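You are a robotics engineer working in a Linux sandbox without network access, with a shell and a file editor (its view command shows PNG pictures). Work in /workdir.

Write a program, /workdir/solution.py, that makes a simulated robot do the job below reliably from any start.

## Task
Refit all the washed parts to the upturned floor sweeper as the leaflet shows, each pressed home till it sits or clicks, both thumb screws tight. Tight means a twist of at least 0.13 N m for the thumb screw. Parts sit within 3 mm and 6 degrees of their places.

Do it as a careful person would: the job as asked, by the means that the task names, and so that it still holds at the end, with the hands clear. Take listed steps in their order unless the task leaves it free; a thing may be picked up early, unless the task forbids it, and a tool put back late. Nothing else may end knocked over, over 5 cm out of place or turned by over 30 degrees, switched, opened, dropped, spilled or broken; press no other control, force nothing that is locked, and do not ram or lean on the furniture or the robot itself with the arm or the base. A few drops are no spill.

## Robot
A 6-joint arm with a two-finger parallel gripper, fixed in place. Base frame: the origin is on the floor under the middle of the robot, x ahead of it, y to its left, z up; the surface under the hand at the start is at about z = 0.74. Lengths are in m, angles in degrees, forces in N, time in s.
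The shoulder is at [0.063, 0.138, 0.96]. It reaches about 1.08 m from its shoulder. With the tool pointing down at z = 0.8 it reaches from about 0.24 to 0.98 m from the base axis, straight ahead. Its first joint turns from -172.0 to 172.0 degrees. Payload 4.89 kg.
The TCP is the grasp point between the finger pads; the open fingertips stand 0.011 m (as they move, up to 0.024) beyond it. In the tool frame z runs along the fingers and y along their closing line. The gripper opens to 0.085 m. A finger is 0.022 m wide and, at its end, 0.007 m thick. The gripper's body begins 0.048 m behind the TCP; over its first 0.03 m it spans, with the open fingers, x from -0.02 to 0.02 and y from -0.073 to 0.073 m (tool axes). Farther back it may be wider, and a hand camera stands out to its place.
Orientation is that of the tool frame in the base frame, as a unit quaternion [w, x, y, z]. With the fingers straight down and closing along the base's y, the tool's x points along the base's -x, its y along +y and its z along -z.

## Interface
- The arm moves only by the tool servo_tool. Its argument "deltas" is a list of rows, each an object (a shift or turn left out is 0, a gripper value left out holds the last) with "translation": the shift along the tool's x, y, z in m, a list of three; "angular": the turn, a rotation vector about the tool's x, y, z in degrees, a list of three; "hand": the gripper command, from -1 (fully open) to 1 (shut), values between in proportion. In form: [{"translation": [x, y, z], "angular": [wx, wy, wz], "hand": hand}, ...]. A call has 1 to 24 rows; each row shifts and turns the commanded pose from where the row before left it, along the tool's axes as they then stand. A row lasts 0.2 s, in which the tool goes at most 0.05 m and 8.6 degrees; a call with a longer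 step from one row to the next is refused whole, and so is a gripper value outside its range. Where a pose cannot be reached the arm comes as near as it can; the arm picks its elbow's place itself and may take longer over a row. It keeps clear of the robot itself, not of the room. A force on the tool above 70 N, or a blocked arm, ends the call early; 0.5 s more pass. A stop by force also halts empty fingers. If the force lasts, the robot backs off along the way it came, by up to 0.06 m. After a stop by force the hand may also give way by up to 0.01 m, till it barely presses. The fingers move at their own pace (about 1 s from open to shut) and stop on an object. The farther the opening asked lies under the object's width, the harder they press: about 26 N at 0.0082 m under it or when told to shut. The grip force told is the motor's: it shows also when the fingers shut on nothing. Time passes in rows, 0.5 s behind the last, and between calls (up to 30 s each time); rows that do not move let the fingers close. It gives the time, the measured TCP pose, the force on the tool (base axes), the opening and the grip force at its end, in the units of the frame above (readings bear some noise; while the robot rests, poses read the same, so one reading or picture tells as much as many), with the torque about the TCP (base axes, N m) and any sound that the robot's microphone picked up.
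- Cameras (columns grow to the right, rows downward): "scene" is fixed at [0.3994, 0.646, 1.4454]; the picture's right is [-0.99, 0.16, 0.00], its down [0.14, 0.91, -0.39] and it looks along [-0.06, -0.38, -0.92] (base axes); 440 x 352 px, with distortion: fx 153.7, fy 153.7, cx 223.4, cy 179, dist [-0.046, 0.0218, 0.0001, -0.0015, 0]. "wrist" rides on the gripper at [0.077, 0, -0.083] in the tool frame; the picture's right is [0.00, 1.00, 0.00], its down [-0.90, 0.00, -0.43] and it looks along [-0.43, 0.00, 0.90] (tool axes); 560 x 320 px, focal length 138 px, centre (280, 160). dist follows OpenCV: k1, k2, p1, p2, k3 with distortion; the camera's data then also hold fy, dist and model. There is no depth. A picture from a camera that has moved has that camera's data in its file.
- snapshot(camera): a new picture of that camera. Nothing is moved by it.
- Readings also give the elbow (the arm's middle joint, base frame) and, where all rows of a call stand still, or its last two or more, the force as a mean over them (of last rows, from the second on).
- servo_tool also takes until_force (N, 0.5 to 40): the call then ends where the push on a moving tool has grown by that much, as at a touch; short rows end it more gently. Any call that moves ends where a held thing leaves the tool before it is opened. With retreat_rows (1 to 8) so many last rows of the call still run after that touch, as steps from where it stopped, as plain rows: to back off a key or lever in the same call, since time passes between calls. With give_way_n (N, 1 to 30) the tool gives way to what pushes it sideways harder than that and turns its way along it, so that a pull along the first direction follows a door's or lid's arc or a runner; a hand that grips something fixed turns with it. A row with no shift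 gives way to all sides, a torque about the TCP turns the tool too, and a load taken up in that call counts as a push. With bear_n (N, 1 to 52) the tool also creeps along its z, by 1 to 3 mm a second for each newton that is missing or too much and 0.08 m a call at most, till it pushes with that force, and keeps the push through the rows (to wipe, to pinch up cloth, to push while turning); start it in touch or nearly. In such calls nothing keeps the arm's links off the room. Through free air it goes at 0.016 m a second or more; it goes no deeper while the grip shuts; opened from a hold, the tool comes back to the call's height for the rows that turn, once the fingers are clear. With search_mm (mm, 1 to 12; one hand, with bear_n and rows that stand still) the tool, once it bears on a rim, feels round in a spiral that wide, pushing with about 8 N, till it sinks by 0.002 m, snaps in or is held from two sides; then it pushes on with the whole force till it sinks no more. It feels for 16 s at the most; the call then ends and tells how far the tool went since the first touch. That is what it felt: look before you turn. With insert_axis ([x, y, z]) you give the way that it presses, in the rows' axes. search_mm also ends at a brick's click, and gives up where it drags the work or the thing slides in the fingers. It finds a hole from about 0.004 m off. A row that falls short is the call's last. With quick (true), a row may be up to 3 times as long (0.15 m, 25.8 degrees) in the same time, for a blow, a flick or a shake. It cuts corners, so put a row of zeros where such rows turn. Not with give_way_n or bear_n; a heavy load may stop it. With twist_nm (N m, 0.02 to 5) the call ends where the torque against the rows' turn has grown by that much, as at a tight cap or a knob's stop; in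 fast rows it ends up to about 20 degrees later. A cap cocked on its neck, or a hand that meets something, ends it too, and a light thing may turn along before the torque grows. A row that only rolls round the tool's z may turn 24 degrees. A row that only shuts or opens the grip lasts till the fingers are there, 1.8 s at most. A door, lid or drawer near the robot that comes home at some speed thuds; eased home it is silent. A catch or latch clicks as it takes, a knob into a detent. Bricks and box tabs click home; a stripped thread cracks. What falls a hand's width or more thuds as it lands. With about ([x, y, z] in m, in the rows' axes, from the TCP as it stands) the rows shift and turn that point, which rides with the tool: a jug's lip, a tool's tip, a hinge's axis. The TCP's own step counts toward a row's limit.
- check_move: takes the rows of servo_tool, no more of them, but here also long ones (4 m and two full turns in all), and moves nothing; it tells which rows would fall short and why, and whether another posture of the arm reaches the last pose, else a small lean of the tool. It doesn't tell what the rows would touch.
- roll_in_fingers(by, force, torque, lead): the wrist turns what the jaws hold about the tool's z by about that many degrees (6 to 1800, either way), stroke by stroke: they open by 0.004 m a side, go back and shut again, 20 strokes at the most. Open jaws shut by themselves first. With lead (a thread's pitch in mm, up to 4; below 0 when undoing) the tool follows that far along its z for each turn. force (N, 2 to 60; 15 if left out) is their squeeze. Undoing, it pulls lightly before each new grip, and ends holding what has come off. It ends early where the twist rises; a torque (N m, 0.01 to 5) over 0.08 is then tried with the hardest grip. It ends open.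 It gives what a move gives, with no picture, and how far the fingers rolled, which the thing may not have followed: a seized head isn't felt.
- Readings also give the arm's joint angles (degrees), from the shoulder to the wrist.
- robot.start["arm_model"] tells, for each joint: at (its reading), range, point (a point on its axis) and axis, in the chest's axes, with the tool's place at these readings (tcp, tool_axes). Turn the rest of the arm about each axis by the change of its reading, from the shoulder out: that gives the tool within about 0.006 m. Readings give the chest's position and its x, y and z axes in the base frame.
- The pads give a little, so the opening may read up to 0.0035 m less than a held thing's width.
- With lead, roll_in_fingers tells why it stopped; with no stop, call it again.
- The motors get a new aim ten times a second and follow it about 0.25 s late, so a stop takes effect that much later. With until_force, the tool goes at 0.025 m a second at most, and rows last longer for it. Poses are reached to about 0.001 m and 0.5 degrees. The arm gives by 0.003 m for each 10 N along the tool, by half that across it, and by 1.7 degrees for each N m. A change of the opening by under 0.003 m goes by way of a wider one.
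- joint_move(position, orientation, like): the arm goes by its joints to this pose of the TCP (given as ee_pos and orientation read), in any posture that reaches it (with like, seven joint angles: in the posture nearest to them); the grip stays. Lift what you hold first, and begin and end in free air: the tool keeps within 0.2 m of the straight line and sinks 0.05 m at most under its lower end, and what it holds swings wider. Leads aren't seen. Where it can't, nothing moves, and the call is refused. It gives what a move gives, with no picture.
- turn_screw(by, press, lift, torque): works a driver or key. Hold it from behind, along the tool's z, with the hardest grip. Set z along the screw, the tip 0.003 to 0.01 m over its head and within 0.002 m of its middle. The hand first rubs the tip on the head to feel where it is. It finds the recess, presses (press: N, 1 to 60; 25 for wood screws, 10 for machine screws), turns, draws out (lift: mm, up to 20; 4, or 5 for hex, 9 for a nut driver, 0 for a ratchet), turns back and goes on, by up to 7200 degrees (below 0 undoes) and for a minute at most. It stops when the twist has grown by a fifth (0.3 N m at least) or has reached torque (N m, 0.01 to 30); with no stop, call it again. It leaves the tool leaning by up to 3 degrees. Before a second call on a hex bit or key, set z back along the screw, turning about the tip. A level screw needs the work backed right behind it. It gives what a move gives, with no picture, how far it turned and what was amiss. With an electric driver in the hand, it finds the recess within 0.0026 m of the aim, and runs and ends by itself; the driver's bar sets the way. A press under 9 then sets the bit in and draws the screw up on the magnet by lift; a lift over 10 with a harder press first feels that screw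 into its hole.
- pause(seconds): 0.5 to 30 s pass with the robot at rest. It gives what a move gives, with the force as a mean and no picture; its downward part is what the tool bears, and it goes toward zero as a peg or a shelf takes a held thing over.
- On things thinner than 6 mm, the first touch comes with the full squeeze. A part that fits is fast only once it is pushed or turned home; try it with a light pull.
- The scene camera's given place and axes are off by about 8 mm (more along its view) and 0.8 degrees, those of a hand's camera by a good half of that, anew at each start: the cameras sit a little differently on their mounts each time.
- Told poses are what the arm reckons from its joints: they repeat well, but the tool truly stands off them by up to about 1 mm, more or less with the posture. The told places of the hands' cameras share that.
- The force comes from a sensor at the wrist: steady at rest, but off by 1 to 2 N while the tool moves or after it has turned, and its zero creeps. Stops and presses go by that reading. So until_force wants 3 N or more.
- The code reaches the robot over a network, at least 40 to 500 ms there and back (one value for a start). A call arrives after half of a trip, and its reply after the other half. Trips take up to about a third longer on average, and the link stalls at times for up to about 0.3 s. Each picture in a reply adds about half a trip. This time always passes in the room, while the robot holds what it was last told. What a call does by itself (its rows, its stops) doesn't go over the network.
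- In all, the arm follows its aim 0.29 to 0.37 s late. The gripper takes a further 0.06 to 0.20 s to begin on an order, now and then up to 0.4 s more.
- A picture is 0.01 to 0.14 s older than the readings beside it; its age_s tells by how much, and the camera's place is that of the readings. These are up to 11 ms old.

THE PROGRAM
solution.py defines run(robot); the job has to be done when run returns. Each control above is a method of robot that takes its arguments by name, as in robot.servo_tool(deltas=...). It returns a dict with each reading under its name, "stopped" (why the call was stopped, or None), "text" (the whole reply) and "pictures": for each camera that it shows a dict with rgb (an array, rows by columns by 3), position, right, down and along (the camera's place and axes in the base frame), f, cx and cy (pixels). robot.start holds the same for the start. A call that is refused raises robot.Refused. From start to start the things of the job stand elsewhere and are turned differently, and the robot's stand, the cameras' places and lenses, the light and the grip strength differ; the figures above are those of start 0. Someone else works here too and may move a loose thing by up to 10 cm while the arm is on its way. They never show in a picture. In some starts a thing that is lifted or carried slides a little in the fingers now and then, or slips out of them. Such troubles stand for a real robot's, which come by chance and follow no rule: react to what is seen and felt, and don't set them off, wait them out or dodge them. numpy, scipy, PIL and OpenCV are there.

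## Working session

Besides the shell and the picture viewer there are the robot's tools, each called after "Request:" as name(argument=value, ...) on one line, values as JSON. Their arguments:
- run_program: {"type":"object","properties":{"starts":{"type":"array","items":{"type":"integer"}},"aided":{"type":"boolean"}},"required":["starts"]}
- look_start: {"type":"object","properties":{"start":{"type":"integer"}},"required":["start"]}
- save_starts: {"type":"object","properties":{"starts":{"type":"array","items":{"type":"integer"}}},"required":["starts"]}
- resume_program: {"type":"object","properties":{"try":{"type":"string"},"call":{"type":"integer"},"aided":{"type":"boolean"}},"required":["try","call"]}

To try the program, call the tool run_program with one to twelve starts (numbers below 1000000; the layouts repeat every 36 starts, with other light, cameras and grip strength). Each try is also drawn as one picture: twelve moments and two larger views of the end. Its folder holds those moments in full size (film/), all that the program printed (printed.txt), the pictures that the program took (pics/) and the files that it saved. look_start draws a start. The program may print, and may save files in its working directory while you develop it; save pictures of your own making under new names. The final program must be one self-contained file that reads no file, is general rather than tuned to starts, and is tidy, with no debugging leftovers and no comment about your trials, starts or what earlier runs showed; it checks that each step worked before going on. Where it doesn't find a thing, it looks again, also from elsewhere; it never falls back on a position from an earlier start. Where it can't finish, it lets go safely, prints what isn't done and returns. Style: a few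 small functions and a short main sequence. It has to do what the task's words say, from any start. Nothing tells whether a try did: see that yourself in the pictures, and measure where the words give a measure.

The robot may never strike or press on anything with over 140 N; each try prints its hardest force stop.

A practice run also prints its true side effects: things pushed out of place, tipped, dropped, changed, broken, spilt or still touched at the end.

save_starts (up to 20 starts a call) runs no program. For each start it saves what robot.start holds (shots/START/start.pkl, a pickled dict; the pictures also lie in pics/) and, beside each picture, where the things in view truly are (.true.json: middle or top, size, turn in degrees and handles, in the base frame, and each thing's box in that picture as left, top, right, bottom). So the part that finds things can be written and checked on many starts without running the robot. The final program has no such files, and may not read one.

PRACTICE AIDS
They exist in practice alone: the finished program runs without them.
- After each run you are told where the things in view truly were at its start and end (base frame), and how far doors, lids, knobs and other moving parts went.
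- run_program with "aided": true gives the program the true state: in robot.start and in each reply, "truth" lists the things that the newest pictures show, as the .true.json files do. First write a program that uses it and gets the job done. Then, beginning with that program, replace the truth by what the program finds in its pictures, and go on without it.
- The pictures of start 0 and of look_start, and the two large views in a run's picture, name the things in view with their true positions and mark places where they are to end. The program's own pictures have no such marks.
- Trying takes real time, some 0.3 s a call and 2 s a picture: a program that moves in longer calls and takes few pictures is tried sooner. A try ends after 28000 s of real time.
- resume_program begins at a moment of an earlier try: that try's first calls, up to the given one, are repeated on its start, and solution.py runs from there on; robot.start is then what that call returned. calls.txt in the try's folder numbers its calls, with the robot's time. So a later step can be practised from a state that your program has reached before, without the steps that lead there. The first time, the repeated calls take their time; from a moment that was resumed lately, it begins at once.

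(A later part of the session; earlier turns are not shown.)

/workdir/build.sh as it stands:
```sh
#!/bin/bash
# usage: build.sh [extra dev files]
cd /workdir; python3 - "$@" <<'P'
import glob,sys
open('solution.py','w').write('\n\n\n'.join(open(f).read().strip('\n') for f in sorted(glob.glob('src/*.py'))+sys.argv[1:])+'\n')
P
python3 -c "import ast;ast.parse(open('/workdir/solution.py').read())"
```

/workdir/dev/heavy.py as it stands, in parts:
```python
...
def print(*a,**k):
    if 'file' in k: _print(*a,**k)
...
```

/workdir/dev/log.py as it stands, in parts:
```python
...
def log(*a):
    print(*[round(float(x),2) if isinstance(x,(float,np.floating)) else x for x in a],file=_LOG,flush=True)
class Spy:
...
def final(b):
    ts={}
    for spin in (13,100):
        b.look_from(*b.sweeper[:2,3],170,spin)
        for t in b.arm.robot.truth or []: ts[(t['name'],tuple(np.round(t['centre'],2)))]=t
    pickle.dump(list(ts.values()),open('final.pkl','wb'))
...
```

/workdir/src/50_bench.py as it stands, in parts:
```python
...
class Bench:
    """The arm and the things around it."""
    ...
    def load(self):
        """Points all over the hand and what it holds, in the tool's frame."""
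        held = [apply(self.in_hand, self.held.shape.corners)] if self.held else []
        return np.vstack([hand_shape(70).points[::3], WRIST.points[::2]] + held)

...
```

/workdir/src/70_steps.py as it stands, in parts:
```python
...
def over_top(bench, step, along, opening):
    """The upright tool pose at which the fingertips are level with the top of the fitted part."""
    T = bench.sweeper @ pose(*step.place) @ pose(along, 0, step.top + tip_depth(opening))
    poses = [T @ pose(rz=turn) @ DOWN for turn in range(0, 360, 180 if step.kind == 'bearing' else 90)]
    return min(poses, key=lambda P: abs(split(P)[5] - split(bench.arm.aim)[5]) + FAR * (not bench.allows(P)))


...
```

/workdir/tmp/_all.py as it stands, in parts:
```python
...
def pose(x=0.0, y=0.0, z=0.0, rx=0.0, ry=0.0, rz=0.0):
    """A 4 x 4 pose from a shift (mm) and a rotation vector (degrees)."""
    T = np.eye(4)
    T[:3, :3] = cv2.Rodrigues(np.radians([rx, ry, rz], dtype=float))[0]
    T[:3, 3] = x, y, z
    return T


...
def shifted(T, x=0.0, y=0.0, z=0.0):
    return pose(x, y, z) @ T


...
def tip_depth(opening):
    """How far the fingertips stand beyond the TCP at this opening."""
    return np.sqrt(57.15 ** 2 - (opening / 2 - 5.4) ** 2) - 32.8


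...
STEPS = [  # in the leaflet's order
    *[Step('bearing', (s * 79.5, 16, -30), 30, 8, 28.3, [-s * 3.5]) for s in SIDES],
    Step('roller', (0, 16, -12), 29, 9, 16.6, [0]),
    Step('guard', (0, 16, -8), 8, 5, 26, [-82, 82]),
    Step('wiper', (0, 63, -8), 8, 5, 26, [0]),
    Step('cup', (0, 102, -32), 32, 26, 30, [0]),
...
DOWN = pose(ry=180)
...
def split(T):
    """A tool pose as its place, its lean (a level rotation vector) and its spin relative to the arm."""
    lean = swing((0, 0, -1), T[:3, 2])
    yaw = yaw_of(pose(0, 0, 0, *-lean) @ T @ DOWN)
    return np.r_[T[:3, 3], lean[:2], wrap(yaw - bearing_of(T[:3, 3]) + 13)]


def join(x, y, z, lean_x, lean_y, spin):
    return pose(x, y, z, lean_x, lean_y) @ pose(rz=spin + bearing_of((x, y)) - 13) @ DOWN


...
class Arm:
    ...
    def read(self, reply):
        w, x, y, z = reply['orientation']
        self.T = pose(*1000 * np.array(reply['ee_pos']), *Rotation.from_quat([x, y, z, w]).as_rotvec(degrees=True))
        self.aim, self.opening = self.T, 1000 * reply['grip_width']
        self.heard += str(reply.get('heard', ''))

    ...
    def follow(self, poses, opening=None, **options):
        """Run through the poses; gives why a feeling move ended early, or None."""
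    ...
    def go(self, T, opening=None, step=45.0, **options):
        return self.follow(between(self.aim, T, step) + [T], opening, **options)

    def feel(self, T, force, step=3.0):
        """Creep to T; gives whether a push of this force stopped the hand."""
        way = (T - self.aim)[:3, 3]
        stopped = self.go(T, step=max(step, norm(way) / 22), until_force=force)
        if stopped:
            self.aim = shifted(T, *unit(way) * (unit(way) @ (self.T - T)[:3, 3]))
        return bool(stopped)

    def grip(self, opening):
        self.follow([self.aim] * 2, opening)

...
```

```bash
cd /workdir && for r in 021_start60 021_start61 028_start94 021_start62; do echo $r; awk '/===== lid/,/===== cover/' runs/$r/log.txt | grep -v "snap t=" | tail -22 | cut -c1-220; done; ls runs/021_start61 | grep -v pkl
```

```text
021_start60
grip lid 30.05 True [ -2.76   0.    25.64   0.   -10.     0.  ] [  0. 102.   8.   0.  -0.   0.]
  #225 servo 6  p [904.4 409.8 820.5] F [0.7 0.  0.3] w 60.0 g 0.1  
  #226 servo 12 {'until_force': 6} p [904.7 410.5 765.7] F [ 0.1  0.1 -0.3] w 60.0 g 0.1  
  #227 servo 2  p [905.7 410.8 765.8] F [ 0.5  0.2 -0.7] w 50.1 g 36.9  
in hand 0.68 0.04
  #228 servo 4  p [905.1 410.5 820.4] F [ 0.4  0.  -0.6] w 50.1 g 36.7  
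  #229 servo 24  p [582.3 532.8 858. ] F [ 1.1 -2.2 -1.7] w 50.1 g 36.6  
  #230 servo 2  p [600.  548.6 855.9] F [ 1.  -1.8 -0.9] w 50.1 g 36.4  
hand [0.14 0.23 0.49 0.5  0.15 0.61 0.47]
slid [-0.15  0.22 -2.11 -0.    0.   -0.12] 
track 0.67 [-0.2   0.54 -0.01  0.   -0.    0.01]
  #232 servo 2  p [600.1 548.8 847. ] F [ 0.8 -2.  -1.2] w 50.1 g 36.5  
  #233 servo 6 {'until_force': 5} p [599.2 549.  837.8] F [0.5 0.2 0.9] w 50.1 g 36.4  
end 1.5 off [ 0.16 -0.62 -2.19  0.07  0.12 -0.13]
  #234 servo 2  p [599.3 549.  837.8] F [0.2 0.6 0.2] w 54.0 g 0.0  
  #235 servo 3  p [599.3 548.7 882.5] F [-0.3  0.2 -0.1] w 54.0 g 0.1  
  #236 servo 2  p [599.3 548.8 882.5] F [-0.3  0.6  0.1] w 0.0 g 29.4  
  #237 servo 3  p [601.9 548.  858.4] F [-0.2  0.   0.2] w 0.0 g 29.4  
  #238 servo 6 {'until_force': 20} p [601.9 547.8 846.8] F [0.4 0.6 1.7] w 0.0 g 28.0 STOP6 {'heard': 'snap, pop'}
  #239 servo 2  p [601.7 547.7 857.9] F [-1.1  0.8  0.5] w 0.0 g 30.3  
proud [-0.47] snap, pop
===== cover [151.84 767.22 740.    -0.    -0.    53.03]
021_start61
recheck lid 1.49 [-0.45 -0.51  0.    0.    0.   -0.21] 
grip lid 0.15 True [  0.    -0.    25.88   0.    -0.   180.  ] [ -0. 102.   8.  -0.  -0. 180.]
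  #213 servo 5  p [860.5 129.5 820.5] F [1.2 0.5 0.1] w 60.0 g 0.1  
  #214 servo 12 {'until_force': 6} p [860.9 129.7 765.4] F [-0.5  0.  -0.1] w 60.0 g 0.1  
  #215 servo 2  p [860.9 129.7 765.5] F [-0.3  0.   0. ] w 50.0 g 25.8  
in hand 0.47 -0.38
  #216 servo 4  p [860.2 129.7 821. ] F [-0.2  0.2 -0.6] w 50.0 g 25.3  
  #217 servo 20  p [608.9 453.6 854.5] F [ 0.2  0.5 -0.1] w 50.0 g 25.6  
hand [0.28 0.28 0.47 0.38 0.23 0.56 0.33]
slid [-0.02 -0.33 -2.53  0.   -0.   -0.07] 
track 0.67 [-0.04 -0.21 -0.   -0.   -0.    0.13]
  #219 servo 2  p [609.1 453.6 846.4] F [ 0.6  0.2 -0.4] w 50.0 g 25.3  
  #220 servo 7 {'until_force': 5} p [608.8 453.4 836.9] F [-0.5 -1.2  2.3] w 50.0 g 25.4  
end 1.5 off [-0.4   0.03 -2.24  0.09 -0.05  0.09]
  #221 servo 2  p [608.7 453.5 836. ] F [-0.2  0.3 -0.3] w 54.0 g 0.1  {'heard': 'snap'}
  #222 servo 3  p [608.4 453.4 880.7] F [ 0.   0.1 -0.7] w 54.0 g 0.2  
  #223 servo 2  p [608.4 453.4 880.7] F [ 0.   0.7 -0.6] w 0.0 g 21.4  
  #224 servo 2  p [608.2 454.5 856.9] F [ 0.1  0.1 -0.4] w 0.0 g 21.1  
  #225 servo 6 {'until_force': 20} p [608.4 454.7 847.6] F [-0.3 -0.3  0.9] w 0.0 g 17.6 STOP6 {'heard': 'pop'}
  #226 servo 2  p [608.6 454.7 856.7] F [-0.2 -0.5  0. ] w 0.0 g 20.9  
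proud [1.05] snappop
===== cover [360.68 566.47 740.     0.    -0.   142.35]
028_start94
  #428 servo 13 {'until_force': 6} p [652.3 254.1 764.8] F [-0.2  0.2 -0.3] w 59.8 g 0.0  
  #429 servo 2  p [652.3 254.2 765. ] F [-0.3  0.2 -0.1] w 50.0 g 23.9  
in hand -0.07 0.1
  #430 servo 4  p [652.1 253.3 819.7] F [ 0.   0.3 -0.7] w 50.0 g 23.7  
  #431 servo 17  p [469.6 527.8 855.1] F [-0.6  0.4 -0.5] w 50.0 g 23.1  
hand [0.25 0.53 0.59 0.59 0.32 0.48 0.28]
slid [ 1.52 -0.11  0.    0.    0.   -0.07] 
track 0.7 [ 0.06  0.09 -0.01  0.   -0.    0.03]
  #433 servo 2  p [471.1 526.5 844.8] F [-0.4  0.  -0.7] w 50.0 g 23.1  
  #434 servo 5 {'until_force': 5} p [470.8 526.9 838.5] F [-1.2  1.4  3.4] w 50.0 g 23.7  
end 1.5 off [ 0.24 -0.05 -2.95 -0.13 -0.32  0.22]
  #435 servo 2 {'bear_n': 9, 'search_mm': 2.5, 'insert_axis': [0.01, -0.0, 1.0]} p [473.2 525.1 836.4] F [0.6 1.9 1. ] w 50.0 g 23.9 STOP2: it sank and bears again, or is held from two sides {'the tool went since the fir
off [-2.72  0.45 -0.85 -0.72  0.06  0.22]
  #436 servo 2  p [473.2 525.1 836.4] F [ 0.1  0.1 -0.2] w 53.9 g 0.0  {'heard': 'snap'}
  #437 servo 3  p [472.8 525.  881.3] F [-0.3  0.3  0.1] w 53.9 g 0.0  
track 0.71 [ 2.57  0.62 -0.   -0.   -0.   -0.67]
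  #439 servo 2  p [472.8 525.  881.4] F [ 0.1  0.4 -0.1] w 0.0 g 19.1  
  #440 servo 2  p [472.8 525.  857.6] F [0.1 0.2 0.2] w 0.0 g 19.4  
  #441 servo 6 {'until_force': 20} p [474.1 525.4 848.1] F [-0.4 -0.2  1.5] w 0.0 g 19.5 STOP6 {'heard': 'pop'}
  #442 servo 2  p [473.9 525.7 857.1] F [-0.2  0.3 -0.1] w 0.0 g 19.6  
proud [1.15] snappop
===== cover [291.41 974.51 740.     0.     0.   162.99]
021_start62
recheck lid 1.51 [-0.71 -0.52  0.    0.    0.   -0.03] 
grip lid 0.11 True [  0.    -0.    25.88   0.    -0.   180.  ] [ -0. 102.   8.   0.  -0. 180.]
  #214 servo 5  p [797.4 191.7 821.4] F [-4.1  0.5 -3.1] w 60.1 g 0.1  
  #215 servo 13 {'until_force': 6} p [797.8 191.7 766.3] F [0.1 0.2 0.3] w 60.1 g 0.1  
  #216 servo 2  p [797.7 191.8 766.5] F [0.4 0.7 0.8] w 49.9 g 34.4  
in hand -0.01 0.61
  #217 servo 4  p [796.7 191.4 820.8] F [ 0.1  0.  -0.5] w 49.9 g 34.5  
  #218 servo 20  p [546.3 523.2 855.2] F [0.2 0.6 0.1] w 49.9 g 34.6  
hand [0.28 0.4  0.54 0.34 0.33 0.53 0.28]
slid [ 1.78  0.11 -0.   -0.    0.    0.04] 
track 0.67 [ 0.12 -0.13  0.01 -0.   -0.    0.12]
  #220 servo 2  p [548.3 521.8 844.7] F [-0.1  0.2 -0.4] w 49.9 g 34.6  
  #221 servo 5 {'until_force': 5} p [547.9 522.5 838.1] F [-1.2  2.6  0.5] w 49.9 g 34.0  
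end 1.5 off [ 0.81  0.01 -2.01 -0.22  0.09 -0.01]
  #222 servo 2  p [548.3 521.9 837.5] F [-0.2  0.  -0.2] w 53.9 g 0.0  
  #223 servo 3  p [548.  521.8 882.5] F [ 0.1  0.1 -0.6] w 53.9 g 0.1  
  #224 servo 2  p [547.9 521.8 882.6] F [ 0.1  0.5 -0.4] w 0.0 g 28.4  
  #225 servo 2  p [547.6 522.7 858.1] F [-0.1 -0.3 -0.2] w 0.0 g 28.0  
  #226 servo 6 {'until_force': 20} p [547.7 522.8 846.8] F [0.5 0.2 1.3] w 0.0 g 25.1 STOP6 {'heard': 'snap'}
  #227 servo 2  p [547.6 523.1 857.2] F [ 0.3  0.5 -0.2] w 0.0 g 27.8  
proud [-0.19] snap
===== cover [273.27 636.13 740.     0.    -0.   135.18]
calls.txt
film
film.png
log.txt
pics
printed.txt
solution.py
```

```bash
cd /workdir; cat dev/resume.py; cat tmp/r.py; awk '/===== wiper/,/===== battery/' runs/021_start62/log.txt | grep -v "snap t=" | cut -c1-200; sed -n '144,147p' runs/021_start62/calls.txt | cut -c1-600; ./py - <<'P'
import pickle
for t in pickle.load(open('/workdir/runs/021_start62/final.pkl','rb'))[:20]: print(t['name'],{k:v for k,v in t.items() if k not in('name','box','size')})
P
```

```text
def run(robot):
    robot=Spy(robot); robot.n=RESUME_N; bench=Bench(robot)
    d=pickle.load(open(RESUME_STATE,'rb'))
    for k,T,s,fit in d['parts']: p=Part(k,T,s); p.fitted=fit; bench.parts.append(p)
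    for k in('sweeper','leaflet','table','outline'): setattr(bench,k,d[k])
    bench.arm.lens.mount,bench.arm.lens.tint=d['mount'],d['tint']
    done=sum(p.fitted for p in bench.parts)
    try:
        if RESUME_AT:
            part=bench.loose(STEPS[done].kind); part.T=pose(*RESUME_AT)
        for step in STEPS[done:done+RESUME_STEPS]:
            keep(bench); refit(bench,step)
    except Trouble as t: print('Stopped',t)
    stand_clear(bench)
RESUME_STATE='/workdir/runs/020_start51/state119.pkl'; RESUME_N=134; RESUME_AT=(632.41,308.01,747.9,94.95,47.23,37.41); RESUME_STEPS=1
===== wiper [644.12 213.28 740.     0.     0.   138.56]
  #115 servo 19  p [644.9 213.7 854.6] F [ 4.9 -0.6  2.8] w 84.7 g 0.1  
  #117 servo 18  p [644.7 213.8 854.7] F [0.5 0.4 0.5] w 84.7 g 0.0  
recheck wiper 1.14 [-0.29  0.11  0.   -0.   -0.   -0.54] TRUE [-0.6 -0.5 13. ] yaw -0.0 tilt 0 foot -62
grip wiper 66.22 True [  0.    -0.    38.25   0.    -0.   180.  ] [  0.  63.  -8.  -0.   0. 180.]
  #119 servo 5  p [644.8 213.7 833.5] F [0.5 0.1 0.7] w 7.7 g 0.1  
  #120 servo 13 {'until_force': 6} p [644.6 213.9 778.1] F [ 0.4 -0.2 -0.4] w 7.7 g 0.0  
  #121 servo 2  p [644.6 213.9 778. ] F [-0.2  0.2 -0.2] w 4.0 g 31.1  
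in hand -0.31 -0.25
  #122 servo 4  p [644.8 213.  832.9] F [ 0.4  0.  -1.3] w 4.0 g 30.8  
  #123 servo 17  p [518.7 497.5 854.8] F [-0.3 -0.6 -0.5] w 4.0 g 30.9  
hand [0.23 0.37 0.52 0.51 0.22 0.39 0.32]
slid [ 0.9   0.08 -0.01  0.    0.    0.08] TRUE [-1.4 -0.  13.2] yaw 0.1 tilt 1 foot 14
track 0.81 [-0.19 -0.07  0.   -0.    0.   -0.1 ]
  #125 servo 2  p [519.2 496.7 844.4] F [-0.3 -0.6 -0.6] w 4.0 g 31.0  
  #126 servo 7 {'until_force': 5} p [519.2 497.4 837.4] F [-0.9  0.5 -1. ] w 4.0 g 31.5 STOP7 
  #127 servo 4 {'until_force': 8} p [519.3 497.6 834.2] F [-2.  -0.4 -0.4] w 4.0 g 31.3  
end 1.5 off [ 0.18  0.98 -2.6   0.33 -0.66  0.19]
  #128 servo 2  p [519.4 497.7 834.2] F [ 0.2  0.5 -0.4] w 7.9 g 0.1  
  #129 servo 3  p [519.5 497.8 878.8] F [0.5 0.2 0. ] w 7.9 g 0.1  
  #130 servo 2  p [519.5 497.8 878.8] F [ 0.2  0.1 -0.2] w 0.0 g 28.3  
  #131 servo 2  p [518.3 497.  856.6] F [0.2 0.4 0.2] w 0.0 g 28.4  
  #132 servo 7 {'until_force': 20} p [518.5 497.  843.7] F [-0.4 -0.2  1.2] w 0.0 g 25.3 STOP7 {'heard': 'snap'}
  #133 servo 2  p [519.4 497.5 856.3] F [ 0.   0.  -0.7] w 0.0 g 28.5  
proud [0.01] snap
===== cup [644.79 290.6  740.     0.     0.   134.41]
  #134 servo 18  p [644.3 290.9 855.4] F [ 4.9 -0.3  3. ] w 84.7 g 0.1  
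  #136 servo 18  p [644.7 291.  855.2] F [ 0.1 -0.5  0.3] w 84.7 g 0.1  
recheck cup 0.92 [-0.35 -0.14 -0.   -0.   -0.   -0.53] 
grip cup 0.1 True [  0.    -0.    53.88   0.    -0.   180.  ] [  0. 102. -32.  -0.  -0. 180.]
  #138 servo 2  p [644.9 290.6 849. ] F [-0.1 -0.2  0.3] w 60.1 g 0.1  
  #139 servo 13 {'until_force': 6} p [645.  290.4 793.8] F [-0.2 -0.5 -0.1] w 60.1 g 0.1  
  #140 servo 2  p [645.  290.5 794. ] F [ 0.3 -0.4 -0.2] w 49.9 g 34.8  
in hand -0.15 0.12
  #141 servo 4  p [644.8 290.5 848.7] F [ 0.1  0.2 -0.6] w 49.9 g 34.6  
  #142 servo 15  p [546.3 523.3 870.9] F [ 0.1 -0.4 -0.6] w 49.9 g 34.7  
hand [0.12 0.41 0.41 0.4  0.23 0.49 0.38]
slid [ 0.05  0.4  -1.42 -0.01 -0.    0.2 ] 
track 0.76 [ 0.02 -0.49  0.01 -0.   -0.    0.07]
  #144 servo 2  p [546.4 523.3 860.7] F [ 0.   0.1 -0.4] w 49.9 g 34.3  
  #145 servo 15 {'until_force': 5} p [547.  523.5 834.1] F [ 0.8 -0.3 -0.9] w 49.9 g 34.5  
end 11.0 off [  0.25   0.07 -10.5   -0.23   0.35   0.04]
  #146 servo 2  p [547.2 523.6 834.5] F [1.4 0.7 0.8] w 53.9 g 0.2  {'heard': 'pop'}
  #147 servo 3  p [546.5 523.3 878.9] F [ 0.2 -0.4 -0.9] w 53.9 g 0.1  
  #148 servo 2  p [546.5 523.4 878.8] F [ 0.3 -0.4 -1.1] w 0.0 g 28.6  
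  #149 servo 2  p [547.1 522.6 857.5] F [ 0.1 -0.5 -0.2] w 0.0 g 28.0  
  #150 servo 11 {'until_force': 20} p [547.4 522.6 823.7] F [ 0.6 -0.2  1.7] w 0.0 g 24.8 STOP11 {'heard': 'snap'}
  #151 servo 2  p [547.3 522.9 856.8] F [-0.1  0.2 -0.5] w 0.0 g 28.5  
proud [0.01] popsnap
===== battery [227.04 769.15 740.     0.     0.   151.78]
144 352.7 s servo_tool
145 356.6 s servo_tool
146 358.0 s servo_tool
147 359.4 s servo_tool
floor sweeper body {'centre': [0.471, 0.455, 0.776], 'yaw': -48.0, 'tilt': 0, 'foot_top_z': [0.74, 0.812]}
roller bearing {'centre': [0.431, 0.524, 0.786], 'yaw': -49.0, 'tilt': 0, 'foot_top_z': [0.772, 0.8]}
roller bearing {'centre': [0.536, 0.406, 0.786], 'yaw': -49.0, 'tilt': 0, 'foot_top_z': [0.772, 0.8]}
brush roller {'centre': [0.484, 0.465, 0.79], 'yaw': 132.0, 'tilt': 0, 'foot_top_z': [0.773, 0.807]}
battery pack {'centre': [0.426, 0.413, 0.794], 'yaw': 131.0, 'tilt': 0, 'foot_top_z': [0.776, 0.813]}
battery cover {'centre': [0.425, 0.414, 0.809], 'yaw': 131.0, 'tilt': 0, 'foot_top_z': [0.802, 0.817]}
pleated filter {'centre': [0.566, 0.503, 0.792], 'yaw': -48.0, 'tilt': 0, 'foot_top_z': [0.774, 0.809]}
pleated filter {'centre': [0.53, 0.543, 0.792], 'yaw': -48.0, 'tilt': 0, 'foot_top_z': [0.774, 0.809]}
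wheel unit {'centre': [0.405, 0.553, 0.804], 'yaw': 132.0, 'tilt': 0, 'foot_top_z': [0.774, 0.833]}
corner brush {'centre': [0.447, 0.328, 0.813], 'yaw': -171.0, 'tilt': 0, 'foot_top_z': [0.802, 0.823]}
thumb screw {'centre': [0.383, 0.461, 0.809], 'yaw': -19.0, 'tilt': 0, 'foot_top_z': [0.793, 0.825]}
wheel unit {'centre': [0.562, 0.377, 0.804], 'yaw': 132.0, 'tilt': 0, 'foot_top_z': [0.774, 0.833]}
corner brush {'centre': [0.335, 0.454, 0.813], 'yaw': -168.0, 'tilt': 0, 'foot_top_z': [0.802, 0.823]}
thumb screw {'centre': [0.467, 0.366, 0.809], 'yaw': -165.0, 'tilt': 0, 'foot_top_z': [0.793, 0.825]}
roller guard {'centre': [0.483, 0.465, 0.807], 'yaw': -49.0, 'tilt': 0, 'foot_top_z': [0.794, 0.82]}
wiper strip {'centre': [0.519, 0.497, 0.808], 'yaw': -48.0, 'tilt': 0, 'foot_top_z': [0.795, 0.821]}
```

```bash
cd /workdir && cat > dev/pull.py <<'P'
QUICK=False; DROP=0.0
def run(robot):
    robot=Spy(robot); bench=Bench(robot); arm=bench.arm
    d=pickle.load(open(STATE,'rb')); bench.sweeper=d['sweeper']
    for kind,x,y,z,turn,width in PULLS:
        Ts=[bench.sweeper@pose(x,y,z+tip_depth(width),rz=turn+f)@DOWN for f in (0,180)]
        T=min(Ts,key=lambda P:abs(split(P)[5]-split(arm.aim)[5]))
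        arm.go(shifted(arm.aim,z=20)); arm.go(shifted(T,z=35),width+5); arm.feel(T,6); arm.grip(0)
        print(kind,'open',arm.opening, 'z off',arm.T[2,3]-T[2,3])
        for k in range(1,12):
            arm.heard=''; arm.follow([shifted(T,z=k*.7)]*3)
            print(k, round(arm.T[2,3]-T[2,3],1), np.round(robot.last['force'],1), arm.heard)
        for k in range(10,-6,-1):
            arm.heard=''; arm.follow([shifted(T,z=k*.7)]*3)
            print(k, round(arm.T[2,3]-T[2,3],1), np.round(robot.last['force'],1), arm.heard)
        arm.go(T); arm.grip(width+4); arm.go(shifted(T,z=35))
P
ls runs/021_start62/state* runs/021_start61/state* | tr '\n' ' '; echo "STATE='/workdir/runs/021_start62/state151.pkl'; PULLS=[('wiper',0,63,13,0,4)]" > tmp/r.py; bash build.sh dev/log.py dev/pull.py tmp/r.py
```

```text
runs/021_start61/state036.pkl runs/021_start61/state055.pkl runs/021_start61/state077.pkl runs/021_start61/state096.pkl runs/021_start61/state117.pkl runs/021_start61/state135.pkl runs/021_start61/state153.pkl runs/021_start61/state171.pkl runs/021_start61/state190.pkl runs/021_start61/state208.pkl runs/021_start61/state226.pkl runs/021_start61/state244.pkl runs/021_start61/state271.pkl runs/021_start61/state301.pkl runs/021_start61/state320.pkl runs/021_start61/state341.pkl runs/021_start61/state361.pkl runs/021_start61/state382.pkl runs/021_start62/state036.pkl runs/021_start62/state055.pkl runs/021_start62/state074.pkl runs/021_start62/state093.pkl runs/021_start62/state114.pkl runs/021_start62/state133.pkl runs/021_start62/state151.pkl runs/021_start62/state170.pkl runs/021_start62/state189.pkl runs/021_start62/state209.pkl runs/021_start62/state227.pkl runs/021_start62/state248.pkl runs/021_start62/state275.pkl runs/021_start62/state302.pkl runs/021_start62/state332.pkl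 runs/021_start62/state353.pkl runs/021_start62/state371.pkl runs/021_start62/state391.pkl 
```

Request:
resume_program(try="021_start62", call=151, aided=true)

```text
start 62: the program ran to its end; ended at 418 s after 34 calls; force stops 0; side effects: none; picture: runs/029_start62/film.png
truly, at the start (base frame, m): floor sweeper body middle [0.473, 0.455, 0.776], turned -48.0 degrees; roller bearing middle [0.042, 0.635, 0.754], turned 108.0 degrees; roller bearing middle [0.065, 0.783, 0.754], turned -127.0 degrees; brush roller middle [0.204, 0.601, 0.762], turned -41.0 degrees; battery pack middle [0.228, 0.769, 0.758], turned -28.0 degrees; battery cover middle [0.275, 0.636, 0.747], turned -45.0 degrees; pleated filter middle [0.929, 0.366, 0.757], turned -84.0 degrees; pleated filter middle [0.083, 0.703, 0.757], turned -31.0 degrees; wheel unit middle [0.682, 0.061, 0.769], turned 108.0 degrees; corner brush middle [0.382, 0.799, 0.751], turned -163.0 degrees; thumb screw middle [0.41, 0.665, 0.756], turned 69.0 degrees; wheel unit middle [0.853, 0.412, 0.769], turned 127.0 degrees; corner brush middle [0.745, 0.34, 0.751], turned 173.0 degrees; thumb screw middle [0.348, 0.727, 0.756], turned -3.0 degrees; roller guard middle [0.567, 0.163, 0.753], turned -41.0 degrees; wiper strip middle [0.645, 0.213, 0.753], turned -42.0 degrees
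truly, at the end (base frame, m): floor sweeper body middle [0.472, 0.454, 0.776], turned -48.0 degrees; brush roller middle [0.484, 0.465, 0.79], turned 132.0 degrees; battery pack middle [0.228, 0.769, 0.758], turned -28.0 degrees; battery cover middle [0.275, 0.636, 0.747], turned -45.0 degrees; pleated filter middle [0.929, 0.366, 0.757], turned -84.0 degrees; pleated filter middle [0.083, 0.703, 0.757], turned -31.0 degrees; wheel unit middle [0.682, 0.061, 0.769], turned 108.0 degrees; corner brush middle [0.382, 0.799, 0.751], turned -163.0 degrees; thumb screw middle [0.41, 0.665, 0.756], turned 69.0 degrees; wheel unit middle [0.853, 0.412, 0.769], turned 127.0 degrees; corner brush middle [0.745, 0.34, 0.751], turned 173.0 degrees; thumb screw middle [0.348, 0.727, 0.756], turned -3.0 degrees; roller guard middle [0.484, 0.465, 0.807], turned -49.0 degrees; wiper strip middle [0.519, 0.496, 0.807], turned -48.0 degrees; front caster middle [0.314, 0.931, 0.761], turned -135.0 degrees; dust cup middle [0.548, 0.522, 0.792], turned -48.0 degrees
wiper open 4.0 z off 0.04721104804252718
1 0.4 [ 0.1 -0.2 -0.2] 
2 1.6 [ 0.3 -0.3 -0.3] 
3 2.2 [ 1.9  1.4 -0.6] 
4 2.4 [ 1.6  1.2 -0.2] 
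5 3.3 [ 0.5  1.2 -0.5] 
6 4.1 [0.6 0.6 0. ] 
7 4.6 [ 1.8  1.6 -1.2] 
8 5.4 [ 0.   0.3 -0.2] 
9 6.7 [-0.3 -0.1 -0.3] 
10 6.6 [-0.2 -0.3 -0.3] 
11 7.6 [-0.4  0.1 -0.8] 
10 7.5 [-0.1  0.  -0.7] 
9 6.4 [-0.3  0.1 -0.6] 
8 5.2 [-0.5  0.1 -0.6] 
7 4.2 [-0.3 -0.3  0. ] 
6 4.2 [-0.1 -0.3 -0.2] 
5 3.4 [-0.1  0.1  0. ] 
4 3.4 [ 1.9  1.6 -0.1] 
3 2.3 [2.2 2.2 0.3] 
2 1.8 [2.2 2.3 0.4] 
1 0.6 [2.3 1.7 0.2] 
0 0.0 [0.8 0.8 1.3] 
-1 -0.4 [2.3 1.7 1.4] 
-2 -1.4 [3.9 2.6 0.8] snap
-3 -1.4 [2.9 2.3 2.3] 
-4 -1.4 [2.4 2.  4.5] 
-5 -1.4 [4.1 2.5 7.8]
```

Request:
resume_program(try="021_start62", call=133, aided=true)

```text
start 62: the program ran to its end; ended at 376 s after 34 calls; force stops 0; side effects: none; picture: runs/030_start62/film.png
truly, at the start (base frame, m): floor sweeper body middle [0.473, 0.455, 0.776], turned -48.0 degrees; roller bearing middle [0.042, 0.635, 0.754], turned 108.0 degrees; roller bearing middle [0.065, 0.783, 0.754], turned -127.0 degrees; brush roller middle [0.204, 0.601, 0.762], turned -41.0 degrees; battery pack middle [0.228, 0.769, 0.758], turned -28.0 degrees; battery cover middle [0.275, 0.636, 0.747], turned -45.0 degrees; pleated filter middle [0.929, 0.366, 0.757], turned -84.0 degrees; pleated filter middle [0.083, 0.703, 0.757], turned -31.0 degrees; wheel unit middle [0.682, 0.061, 0.769], turned 108.0 degrees; corner brush middle [0.382, 0.799, 0.751], turned -163.0 degrees; thumb screw middle [0.41, 0.665, 0.756], turned 69.0 degrees; wheel unit middle [0.853, 0.412, 0.769], turned 127.0 degrees; corner brush middle [0.745, 0.34, 0.751], turned 173.0 degrees; thumb screw middle [0.348, 0.727, 0.756], turned -3.0 degrees; roller guard middle [0.567, 0.163, 0.753], turned -41.0 degrees; wiper strip middle [0.645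, 0.213, 0.753], turned -42.0 degrees
truly, at the end (base frame, m): floor sweeper body middle [0.472, 0.454, 0.776], turned -48.0 degrees; brush roller middle [0.484, 0.465, 0.79], turned 132.0 degrees; battery pack middle [0.228, 0.769, 0.758], turned -28.0 degrees; battery cover middle [0.275, 0.636, 0.747], turned -45.0 degrees; pleated filter middle [0.929, 0.366, 0.757], turned -84.0 degrees; pleated filter middle [0.083, 0.703, 0.757], turned -31.0 degrees; wheel unit middle [0.682, 0.061, 0.769], turned 108.0 degrees; corner brush middle [0.382, 0.799, 0.751], turned -163.0 degrees; thumb screw middle [0.41, 0.665, 0.756], turned 69.0 degrees; wheel unit middle [0.853, 0.412, 0.769], turned 127.0 degrees; corner brush middle [0.745, 0.34, 0.751], turned 173.0 degrees; thumb screw middle [0.348, 0.727, 0.756], turned -3.0 degrees; roller guard middle [0.484, 0.465, 0.807], turned -49.0 degrees; wiper strip middle [0.519, 0.496, 0.807], turned -48.0 degrees; front caster middle [0.314, 0.931, 0.761], turned -135.0 degrees; dust cup middle [0.646, 0.29, 0.762], turned -46.0 degrees
wiper open 4.0 z off 0.44721104804261813
1 0.4 [3.2 2.3 0.8] 
2 0.4 [ 4.6  2.4 -1.1] 
3 2.1 [0.7 1.1 0.8] pop
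4 3.0 [0.5 0.  0.3] 
5 3.0 [0.1 0.2 0.1] 
6 4.1 [-0.1 -0.6 -0.1] 
7 4.8 [-0.4 -0.9 -0.1] 
8 5.7 [-0.3 -0.8  0.1] 
9 6.3 [-0.7 -0.6 -0.1] 
10 7.3 [-0.5 -0.4  0. ] 
11 8.1 [ 0.  -0.2  0.2] 
10 7.1 [ 0.4 -0.5 -0.1] 
9 6.1 [0.4 0.1 0.3] 
8 5.0 [ 0.2 -0.1  0.5] 
7 5.2 [ 0.1 -0.3  0.4] 
6 4.1 [-0.6 -0.1  0.2] 
5 3.3 [-0.4 -0.2  0.2] 
4 3.3 [-0.5 -0.4  0.2] 
3 1.7 [-0.1 -0.2  0.3] 
2 1.7 [-0.3 -0.7  0.2] 
1 1.1 [ 0.  -0.6  1.4] 
0 0.2 [-0.4 -0.8  3.2] snap
-1 0.2 [-0.1 -0.6  3.4] 
-2 0.2 [-1.8 -1.4  5.1] 
-3 0.1 [-3.  -2.2  9.7] 
-4 0.1 [-2.2 -2.2 11.9] 
-5 0.1 [-3.5 -3.2 15.4]
```

```bash
cd /workdir && cat > dev/pull.py <<'P'
QUICK=False; DROP=0.0
def run(robot):
    robot=Spy(robot); bench=Bench(robot); arm=bench.arm
    d=pickle.load(open(STATE,'rb')); bench.sweeper=d['sweeper']
    for kind,*a in PULLS:
        arm.go(shifted(arm.aim,z=15))
        if not a:
            step=[s for s in STEPS if s.kind==kind][0]
            for along in step.presses:
                arm.heard=''; T=over_top(bench,step,along,0); arm.go(shifted(T,z=30),0); arm.feel(shifted(T,z=-14),20,5)
                print('press',kind,round(arm.T[2,3]-T[2,3],1),arm.heard); arm.go(shifted(T,z=30)); print(arm.heard)
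            continue
        x,y,z,turn,width=a
        Ts=[bench.sweeper@pose(x,y,z+tip_depth(width),rz=turn+f)@DOWN for f in (0,180)]
        T=min(Ts,key=lambda P:abs(split(P)[5]-split(arm.aim)[5]))
        arm.heard=''; arm.go(shifted(T,z=35),width+4); arm.feel(T,6); arm.grip(0)
        print(kind,'open',arm.opening, 'z off',arm.T[2,3]-T[2,3],arm.heard)
        for k in [*range(1,9),*range(6,-5,-2)]:
            arm.heard=''; arm.follow([shifted(T,z=k*.7)]*3)
            print(k, round(arm.T[2,3]-T[2,3],1), np.round(robot.last['force'],1), arm.heard)
        arm.heard=''; arm.go(T); arm.grip(width+4); arm.go(shifted(T,z=35)); print('release',arm.heard)
P
echo "STATE='/workdir/runs/021_start61/state226.pkl'; PULLS=[('lid',),('wiper',),('guard',),('lid',0,102,16,0,50)]" > tmp/r.py; bash build.sh dev/log.py dev/pull.py tmp/r.py
python3 - <<'P'
import glob,re,collections
c=collections.Counter()
for f in glob.glob('/workdir/runs/0[12][019]_*/log.txt'):
    if int(f.split('/')[3][:3])<19: continue
    for seg in open(f).read().split('===== ')[1:]:
        c[(seg.split()[0],'|'.join(re.findall(r"'heard': '([^']*)'",seg)))]+=1
for k,v in sorted(c.items()): print(k,v)
P
```

```text
('battery', '') 39
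('battery', 'thud') 1
('bearing', '') 85
('bearing', 'thud') 1
('brush', '') 19
('brush', 'snap') 62
('brush', 'snap|pop|snap') 1
('brush', 'thud') 2
('caster', '') 15
('caster', 'snap') 32
('cover', '') 38
('cup', 'pop|snap') 3
('cup', 'snap') 31
('filter', '') 73
('filter', 'thud') 1
('guard', '') 5
('guard', 'snap') 35
('lid', '') 4
('lid', 'pop|snap') 2
('lid', 'snap') 28
('lid', 'snap, pop') 2
('lid', 'snap|pop') 1
('lid', 'thud') 1
('roller', '') 36
('screw', '') 73
('wheel', '') 7
('wheel', 'pop|snap') 4
('wheel', 'snap') 60
('wheel', 'thud') 1
('wiper', '') 13
('wiper', 'snap') 34
('wiper', 'thud') 2
```

Request:
resume_program(try="021_start61", call=226, aided=true)

```text
start 61: the program ran to its end; ended at 578 s after 36 calls; force stops 0; side effects: none; picture: runs/031_start61/film.png
truly, at the start (base frame, m): floor sweeper body middle [0.537, 0.381, 0.776], turned -45.0 degrees; roller bearing middle [0.137, 0.632, 0.754], turned -52.0 degrees; roller bearing middle [0.359, 0.654, 0.754], turned 35.0 degrees; brush roller middle [0.192, 0.691, 0.757], turned 149.0 degrees; battery pack middle [0.43, 0.614, 0.758], turned 40.0 degrees; battery cover middle [0.361, 0.565, 0.747], turned -38.0 degrees; pleated filter middle [0.761, -0.059, 0.757], turned 50.0 degrees; pleated filter middle [0.413, 0.696, 0.757], turned 50.0 degrees; wheel unit middle [0.881, 0.25, 0.769], turned 41.0 degrees; corner brush middle [0.43, 0.825, 0.751], turned -51.0 degrees; thumb screw middle [0.214, 0.443, 0.756], turned 78.0 degrees; wheel unit middle [0.784, 0.316, 0.769], turned 56.0 degrees; corner brush middle [0.897, 0.4, 0.751], turned 26.0 degrees; thumb screw middle [0.243, 0.787, 0.756], turned 93.0 degrees; roller guard middle [0.66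, 0.085, 0.753], turned -51.0 degrees; wiper strip middle [0.674, 0.169, 0.753], turned -48.0 degrees
truly, at the end (base frame, m): floor sweeper body middle [0.537, 0.381, 0.776], turned -45.0 degrees; brush roller middle [0.548, 0.393, 0.79], turned -45.0 degrees; battery pack middle [0.493, 0.338, 0.794], turned -45.0 degrees; battery cover middle [0.361, 0.565, 0.747], turned -38.0 degrees; wheel unit middle [0.881, 0.25, 0.769], turned 41.0 degrees; corner brush middle [0.43, 0.825, 0.751], turned -51.0 degrees; thumb screw middle [0.214, 0.443, 0.756], turned 78.0 degrees; wheel unit middle [0.784, 0.316, 0.769], turned 56.0 degrees; thumb screw middle [0.243, 0.787, 0.756], turned 93.0 degrees; roller guard middle [0.548, 0.393, 0.807], turned -45.0 degrees; wiper strip middle [0.581, 0.426, 0.807], turned -45.0 degrees; front caster middle [0.508, 0.635, 0.761], turned -138.0 degrees; dust cup middle [0.609, 0.454, 0.792], turned -45.0 degrees; dust cup lid middle [0.609, 0.454, 0.818], turned 135.0 degrees; leaflet middle [0.707, 0.657, 0.873], turned -42.0 degrees; roller holder middle [0.257, 0.512, 0.753], turned -45.0 degrees
press lid 0.9 

press wiper 0.2 

press guard 0.1 

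press guard 0.1 

lid open 50.0 z off 0.1559600427665373 
1 1.4 [-0.2  0.3  0.5] 
2 1.5 [-0.1  0.   0.4] 
3 1.5 [ 0.2 -0.1  0.6] 
4 2.5 [ 0.1 -0.1 -0.9] 
5 3.4 [-0.1  0.  -0.9] 
6 4.2 [ 0.  -0.3 -1. ] 
7 5.0 [ 0.   0.4 -1. ] 
8 5.7 [-0.2  0.5 -1.2] 
6 4.3 [-1.  -1.2 -0.6] 
4 2.8 [-0.5 -0.7 -0.7] 
2 1.9 [-1.1 -0.6 -0.8] 
0 1.4 [-0.5  0.   2.5] 
-2 0.1 [-0.7  0.   5.1] 
-4 0.1 [-1.2 -0.4  9.1] 
release
```

```bash
cd /workdir; python3 - <<'P'
import glob,re,collections
for f in sorted(glob.glob('/workdir/runs/0[12][0189]_*/log.txt')):
    if int(f.split('/')[3][:3])<19: continue
    o=[]
    for seg in open(f).read().split('===== ')[1:]:
        k=seg.split()[0]
        if k in('cup','filter','lid'): o+=[k[0]+p for p in re.findall(r"^proud (.*)",seg,re.M)]
    print(f.split('/')[3],*o)
P
awk '/===== filter/,/===== lid/' runs/021_start61/log.txt | grep -v "snap t=" | cut -c1-200 | grep -A12 "^hand"
```

```text
019_start11 c[-0.3] snap f[-0.19]  f[-0.38]  l[-0.28] snap
019_start14 c[-0.17] snap f[-0.15]  f[-0.15]  l[-0.23] snap
019_start17 c[0.12] snap f[0.13]  f[0.03]  l[2.24]  l[2.04]  l[0.04] snap, pop
019_start2 c[0.12] snap f[0.13]  f[0.14]  l[0.94] snap
019_start21 c[0.03] snap f[0.02]  f[0.03]  l[-0.06] popsnap
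019_start25 c[0.] snap f[0.02]  f[-0.08]  l[-0.07] snap
019_start29 c[0.04] snap f[-0.16]  f[0.15]  l[0.04] snap
019_start3 c[0.21] snap f[0.24]  f[0.26]  l[0.16] snap
019_start35 c[-0.11] snap f[-0.18]  f[-0.08]  l[0.01] snap
019_start4 c[0.12] snap f[0.33]  f[0.15]  l[0.15] snap
019_start8 c[-0.19] snap f[-0.08]  f[-0.18]  l[-0.18] snap
019_start9 c[-0.14] snap f[-0.14]  f[0.06]  l[0.88] snap
020_start26 c[-0.08] popsnap f[0.16]  f[0.17]  l[1.05] snap
020_start27 c[0.1] snap f[0.02]  f[0.03]  l[-0.17] snap
020_start32 c[0.33] snap f[0.34]  f[0.45]  l[0.35] snap
020_start33 c[0.41] snap f[0.53]  f[0.43]  l[0.35] snap
020_start34 c[0.01] snap f[-0.08]  f[-0.06]  l[0.05] snap
020_start42 c[0.32] snap f[0.34]  f[0.44]  l[0.24] snap
020_start46 c[-0.07] snap f[0.05]  f[-0.02]  l[-0.11] snap
020_start48 c[0.] snap f[-0.19]  f[-0.08]  l[-0.29] popsnap
020_start51
020_start52 c[0.12] popsnap f[0.34]  f[0.15]  l[-0.05] snap
020_start54 c[-0.09] snap f[0.02]  f[-0.08]  l[-0.18] snap
020_start9 c[0.04] snap f[-0.14]  f[-0.03]  l[-0.12] snap
021_start33 c[0.21] snap f[0.32]  f[0.33]  l[0.13] snap
021_start46 c[-0.15] snap f[-0.04]  f[-0.13]  l[-0.02] snap
021_start51 c[0.] snap f[0.11]  f[-0.09]  l[0.11] snap
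021_start60 c[-0.] snap f[-0.29]  f[-0.28]  l[-0.47] snap, pop
021_start61 c[0.02] snap f[0.14]  f[0.05]  l[1.05] snappop
021_start62 c[0.01] popsnap f[0.02]  f[0.23]  l[-0.19] snap
021_start63 c[-0.] snap f[0.01]  f[0.11]  l[-0.19] snap
021_start64 c[0.17] snap f[0.18]  f[0.28]  l[0.09] snap
021_start65 c[-0.07] snap f[0.15]  f[0.16] 
021_start66
021_start67 c[0.] snap f[-0.18]  f[-0.07]  l[-0.46] snap
021_start68 c[0.03] snap f[0.04]  f[0.14]  l[0.05] snap
028_start100 c[-0.28] snap f[-0.17] 
028_start101 c[-0.23] popsnap f[-0.12]  f[-0.11]  l[1.] snap
028_start92 c[-0.26] popsnap f[-0.03]  f[-0.02]  l[1.09] snap
028_start93 c[0.21] snap f[0.12]  f[0.03]  l[1.32] snap
028_start94 c[0.11] snap f[0.33]  f[0.13]  l[1.15] snappop
028_start95 c[0.23] popsnap f[0.07]  f[-0.02]  l[-0.03] snap
028_start96 c[0.02] snap f[0.03]  f[0.03]  l[0.04] snap
028_start97 c[0.02] snap f[-0.06] 
028_start98 c[-0.07] snap f[0.04]  f[-0.26]  l[-0.05] snap
028_start99 c[-0.08] snap f[-4.27]  f[-4.27]  f[-4.16]  f[-4.26]  f[-4.25]  f[-4.25]  f[-4.05]  f[-4.15]  f[-4.14]  f[-4.14]  f[-4.13]  f[-4.13] 
029_start62
hand [0.73 0.8  0.84 0.79 0.12 0.83 0.81]
slid [ 0.17 -0.58  0.   -0.    0.   -0.06] TRUE [-0.1 -0.8 17.2] yaw 0.0 tilt 0 foot 27
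track 0.51 [-0.5  -0.17 -0.01 -0.    0.   -0.03]
  #183 servo 2  p [589.  472.5 864.9] F [-1.2 -0.8  0.6] w 12.0 g 25.7  
  #184 servo 23 {'until_force': 5} p [589.1 472.3 823.1] F [-0.5 -0.1 -0.3] w 12.0 g 25.9  
end 1.5 off [ 0.35  0.42 -2.43  0.11  0.03 -0.12]
  #185 servo 2  p [589.1 472.3 823.1] F [-0.3 -0.2 -0.3] w 16.0 g 0.0  
  #186 servo 3  p [588.7 472.4 868.6] F [-0.3  0.  -0.6] w 16.0 g 0.0  
  #187 servo 2  p [588.7 472.4 868.6] F [-0.3  0.4 -0.6] w 0.0 g 20.8  
  #188 servo 2  p [589.9 472.5 855.1] F [-0.3  0.2 -0.3] w 0.0 g 20.5  
  #189 servo 9 {'until_force': 20} p [590.3 472.6 832.4] F [ 0.3 -0.2  1.3] w 0.0 g 15.9 STOP9 
  #190 servo 2  p [590.7 472.7 854.6] F [-0.1  0.  -0.3] w 0.0 g 21.0  
proud [0.14] 
--
hand [0.48 0.76 0.76 0.81 0.12 0.79 0.75]
slid [-0.23  0.16  0.    0.   -0.   -0.07] TRUE [ 0.2  0.1 17.3] yaw 0.3 tilt 0 foot 27
track 0.57 [-0.12  0.27 -0.01  0.   -0.    0.01]
  #201 servo 2  p [626.3 434.5 865.3] F [ 1.8  0.1 -0.6] w 12.0 g 25.4  
  #202 servo 23 {'until_force': 5} p [627.2 434.5 823.8] F [-0.2  0.3 -0.1] w 12.0 g 25.3  
end 1.5 off [ 0.29 -0.12 -2.64 -0.1  -0.06  0.11]
  #203 servo 2  p [627.3 434.5 823.8] F [-0.3  0.3  0.4] w 16.0 g 0.0  
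  #204 servo 3  p [627.  434.3 868.4] F [-0.2  0.3 -0.5] w 16.0 g 0.0  
  #205 servo 2  p [627.  434.3 868.4] F [-0.1  0.3 -0.4] w 0.0 g 20.8  
  #206 servo 2  p [627.2 435.3 855.3] F [-0.4 -0.2 -0.1] w 0.0 g 20.2  
  #207 servo 9 {'until_force': 20} p [627.1 435.2 832.3] F [0.  0.6 1.1] w 0.0 g 15.7 STOP9 
  #208 servo 2  p [627.6 435.3 855.1] F [0.1 0.1 0.1] w 0.0 g 20.7  
proud [0.05] 
```

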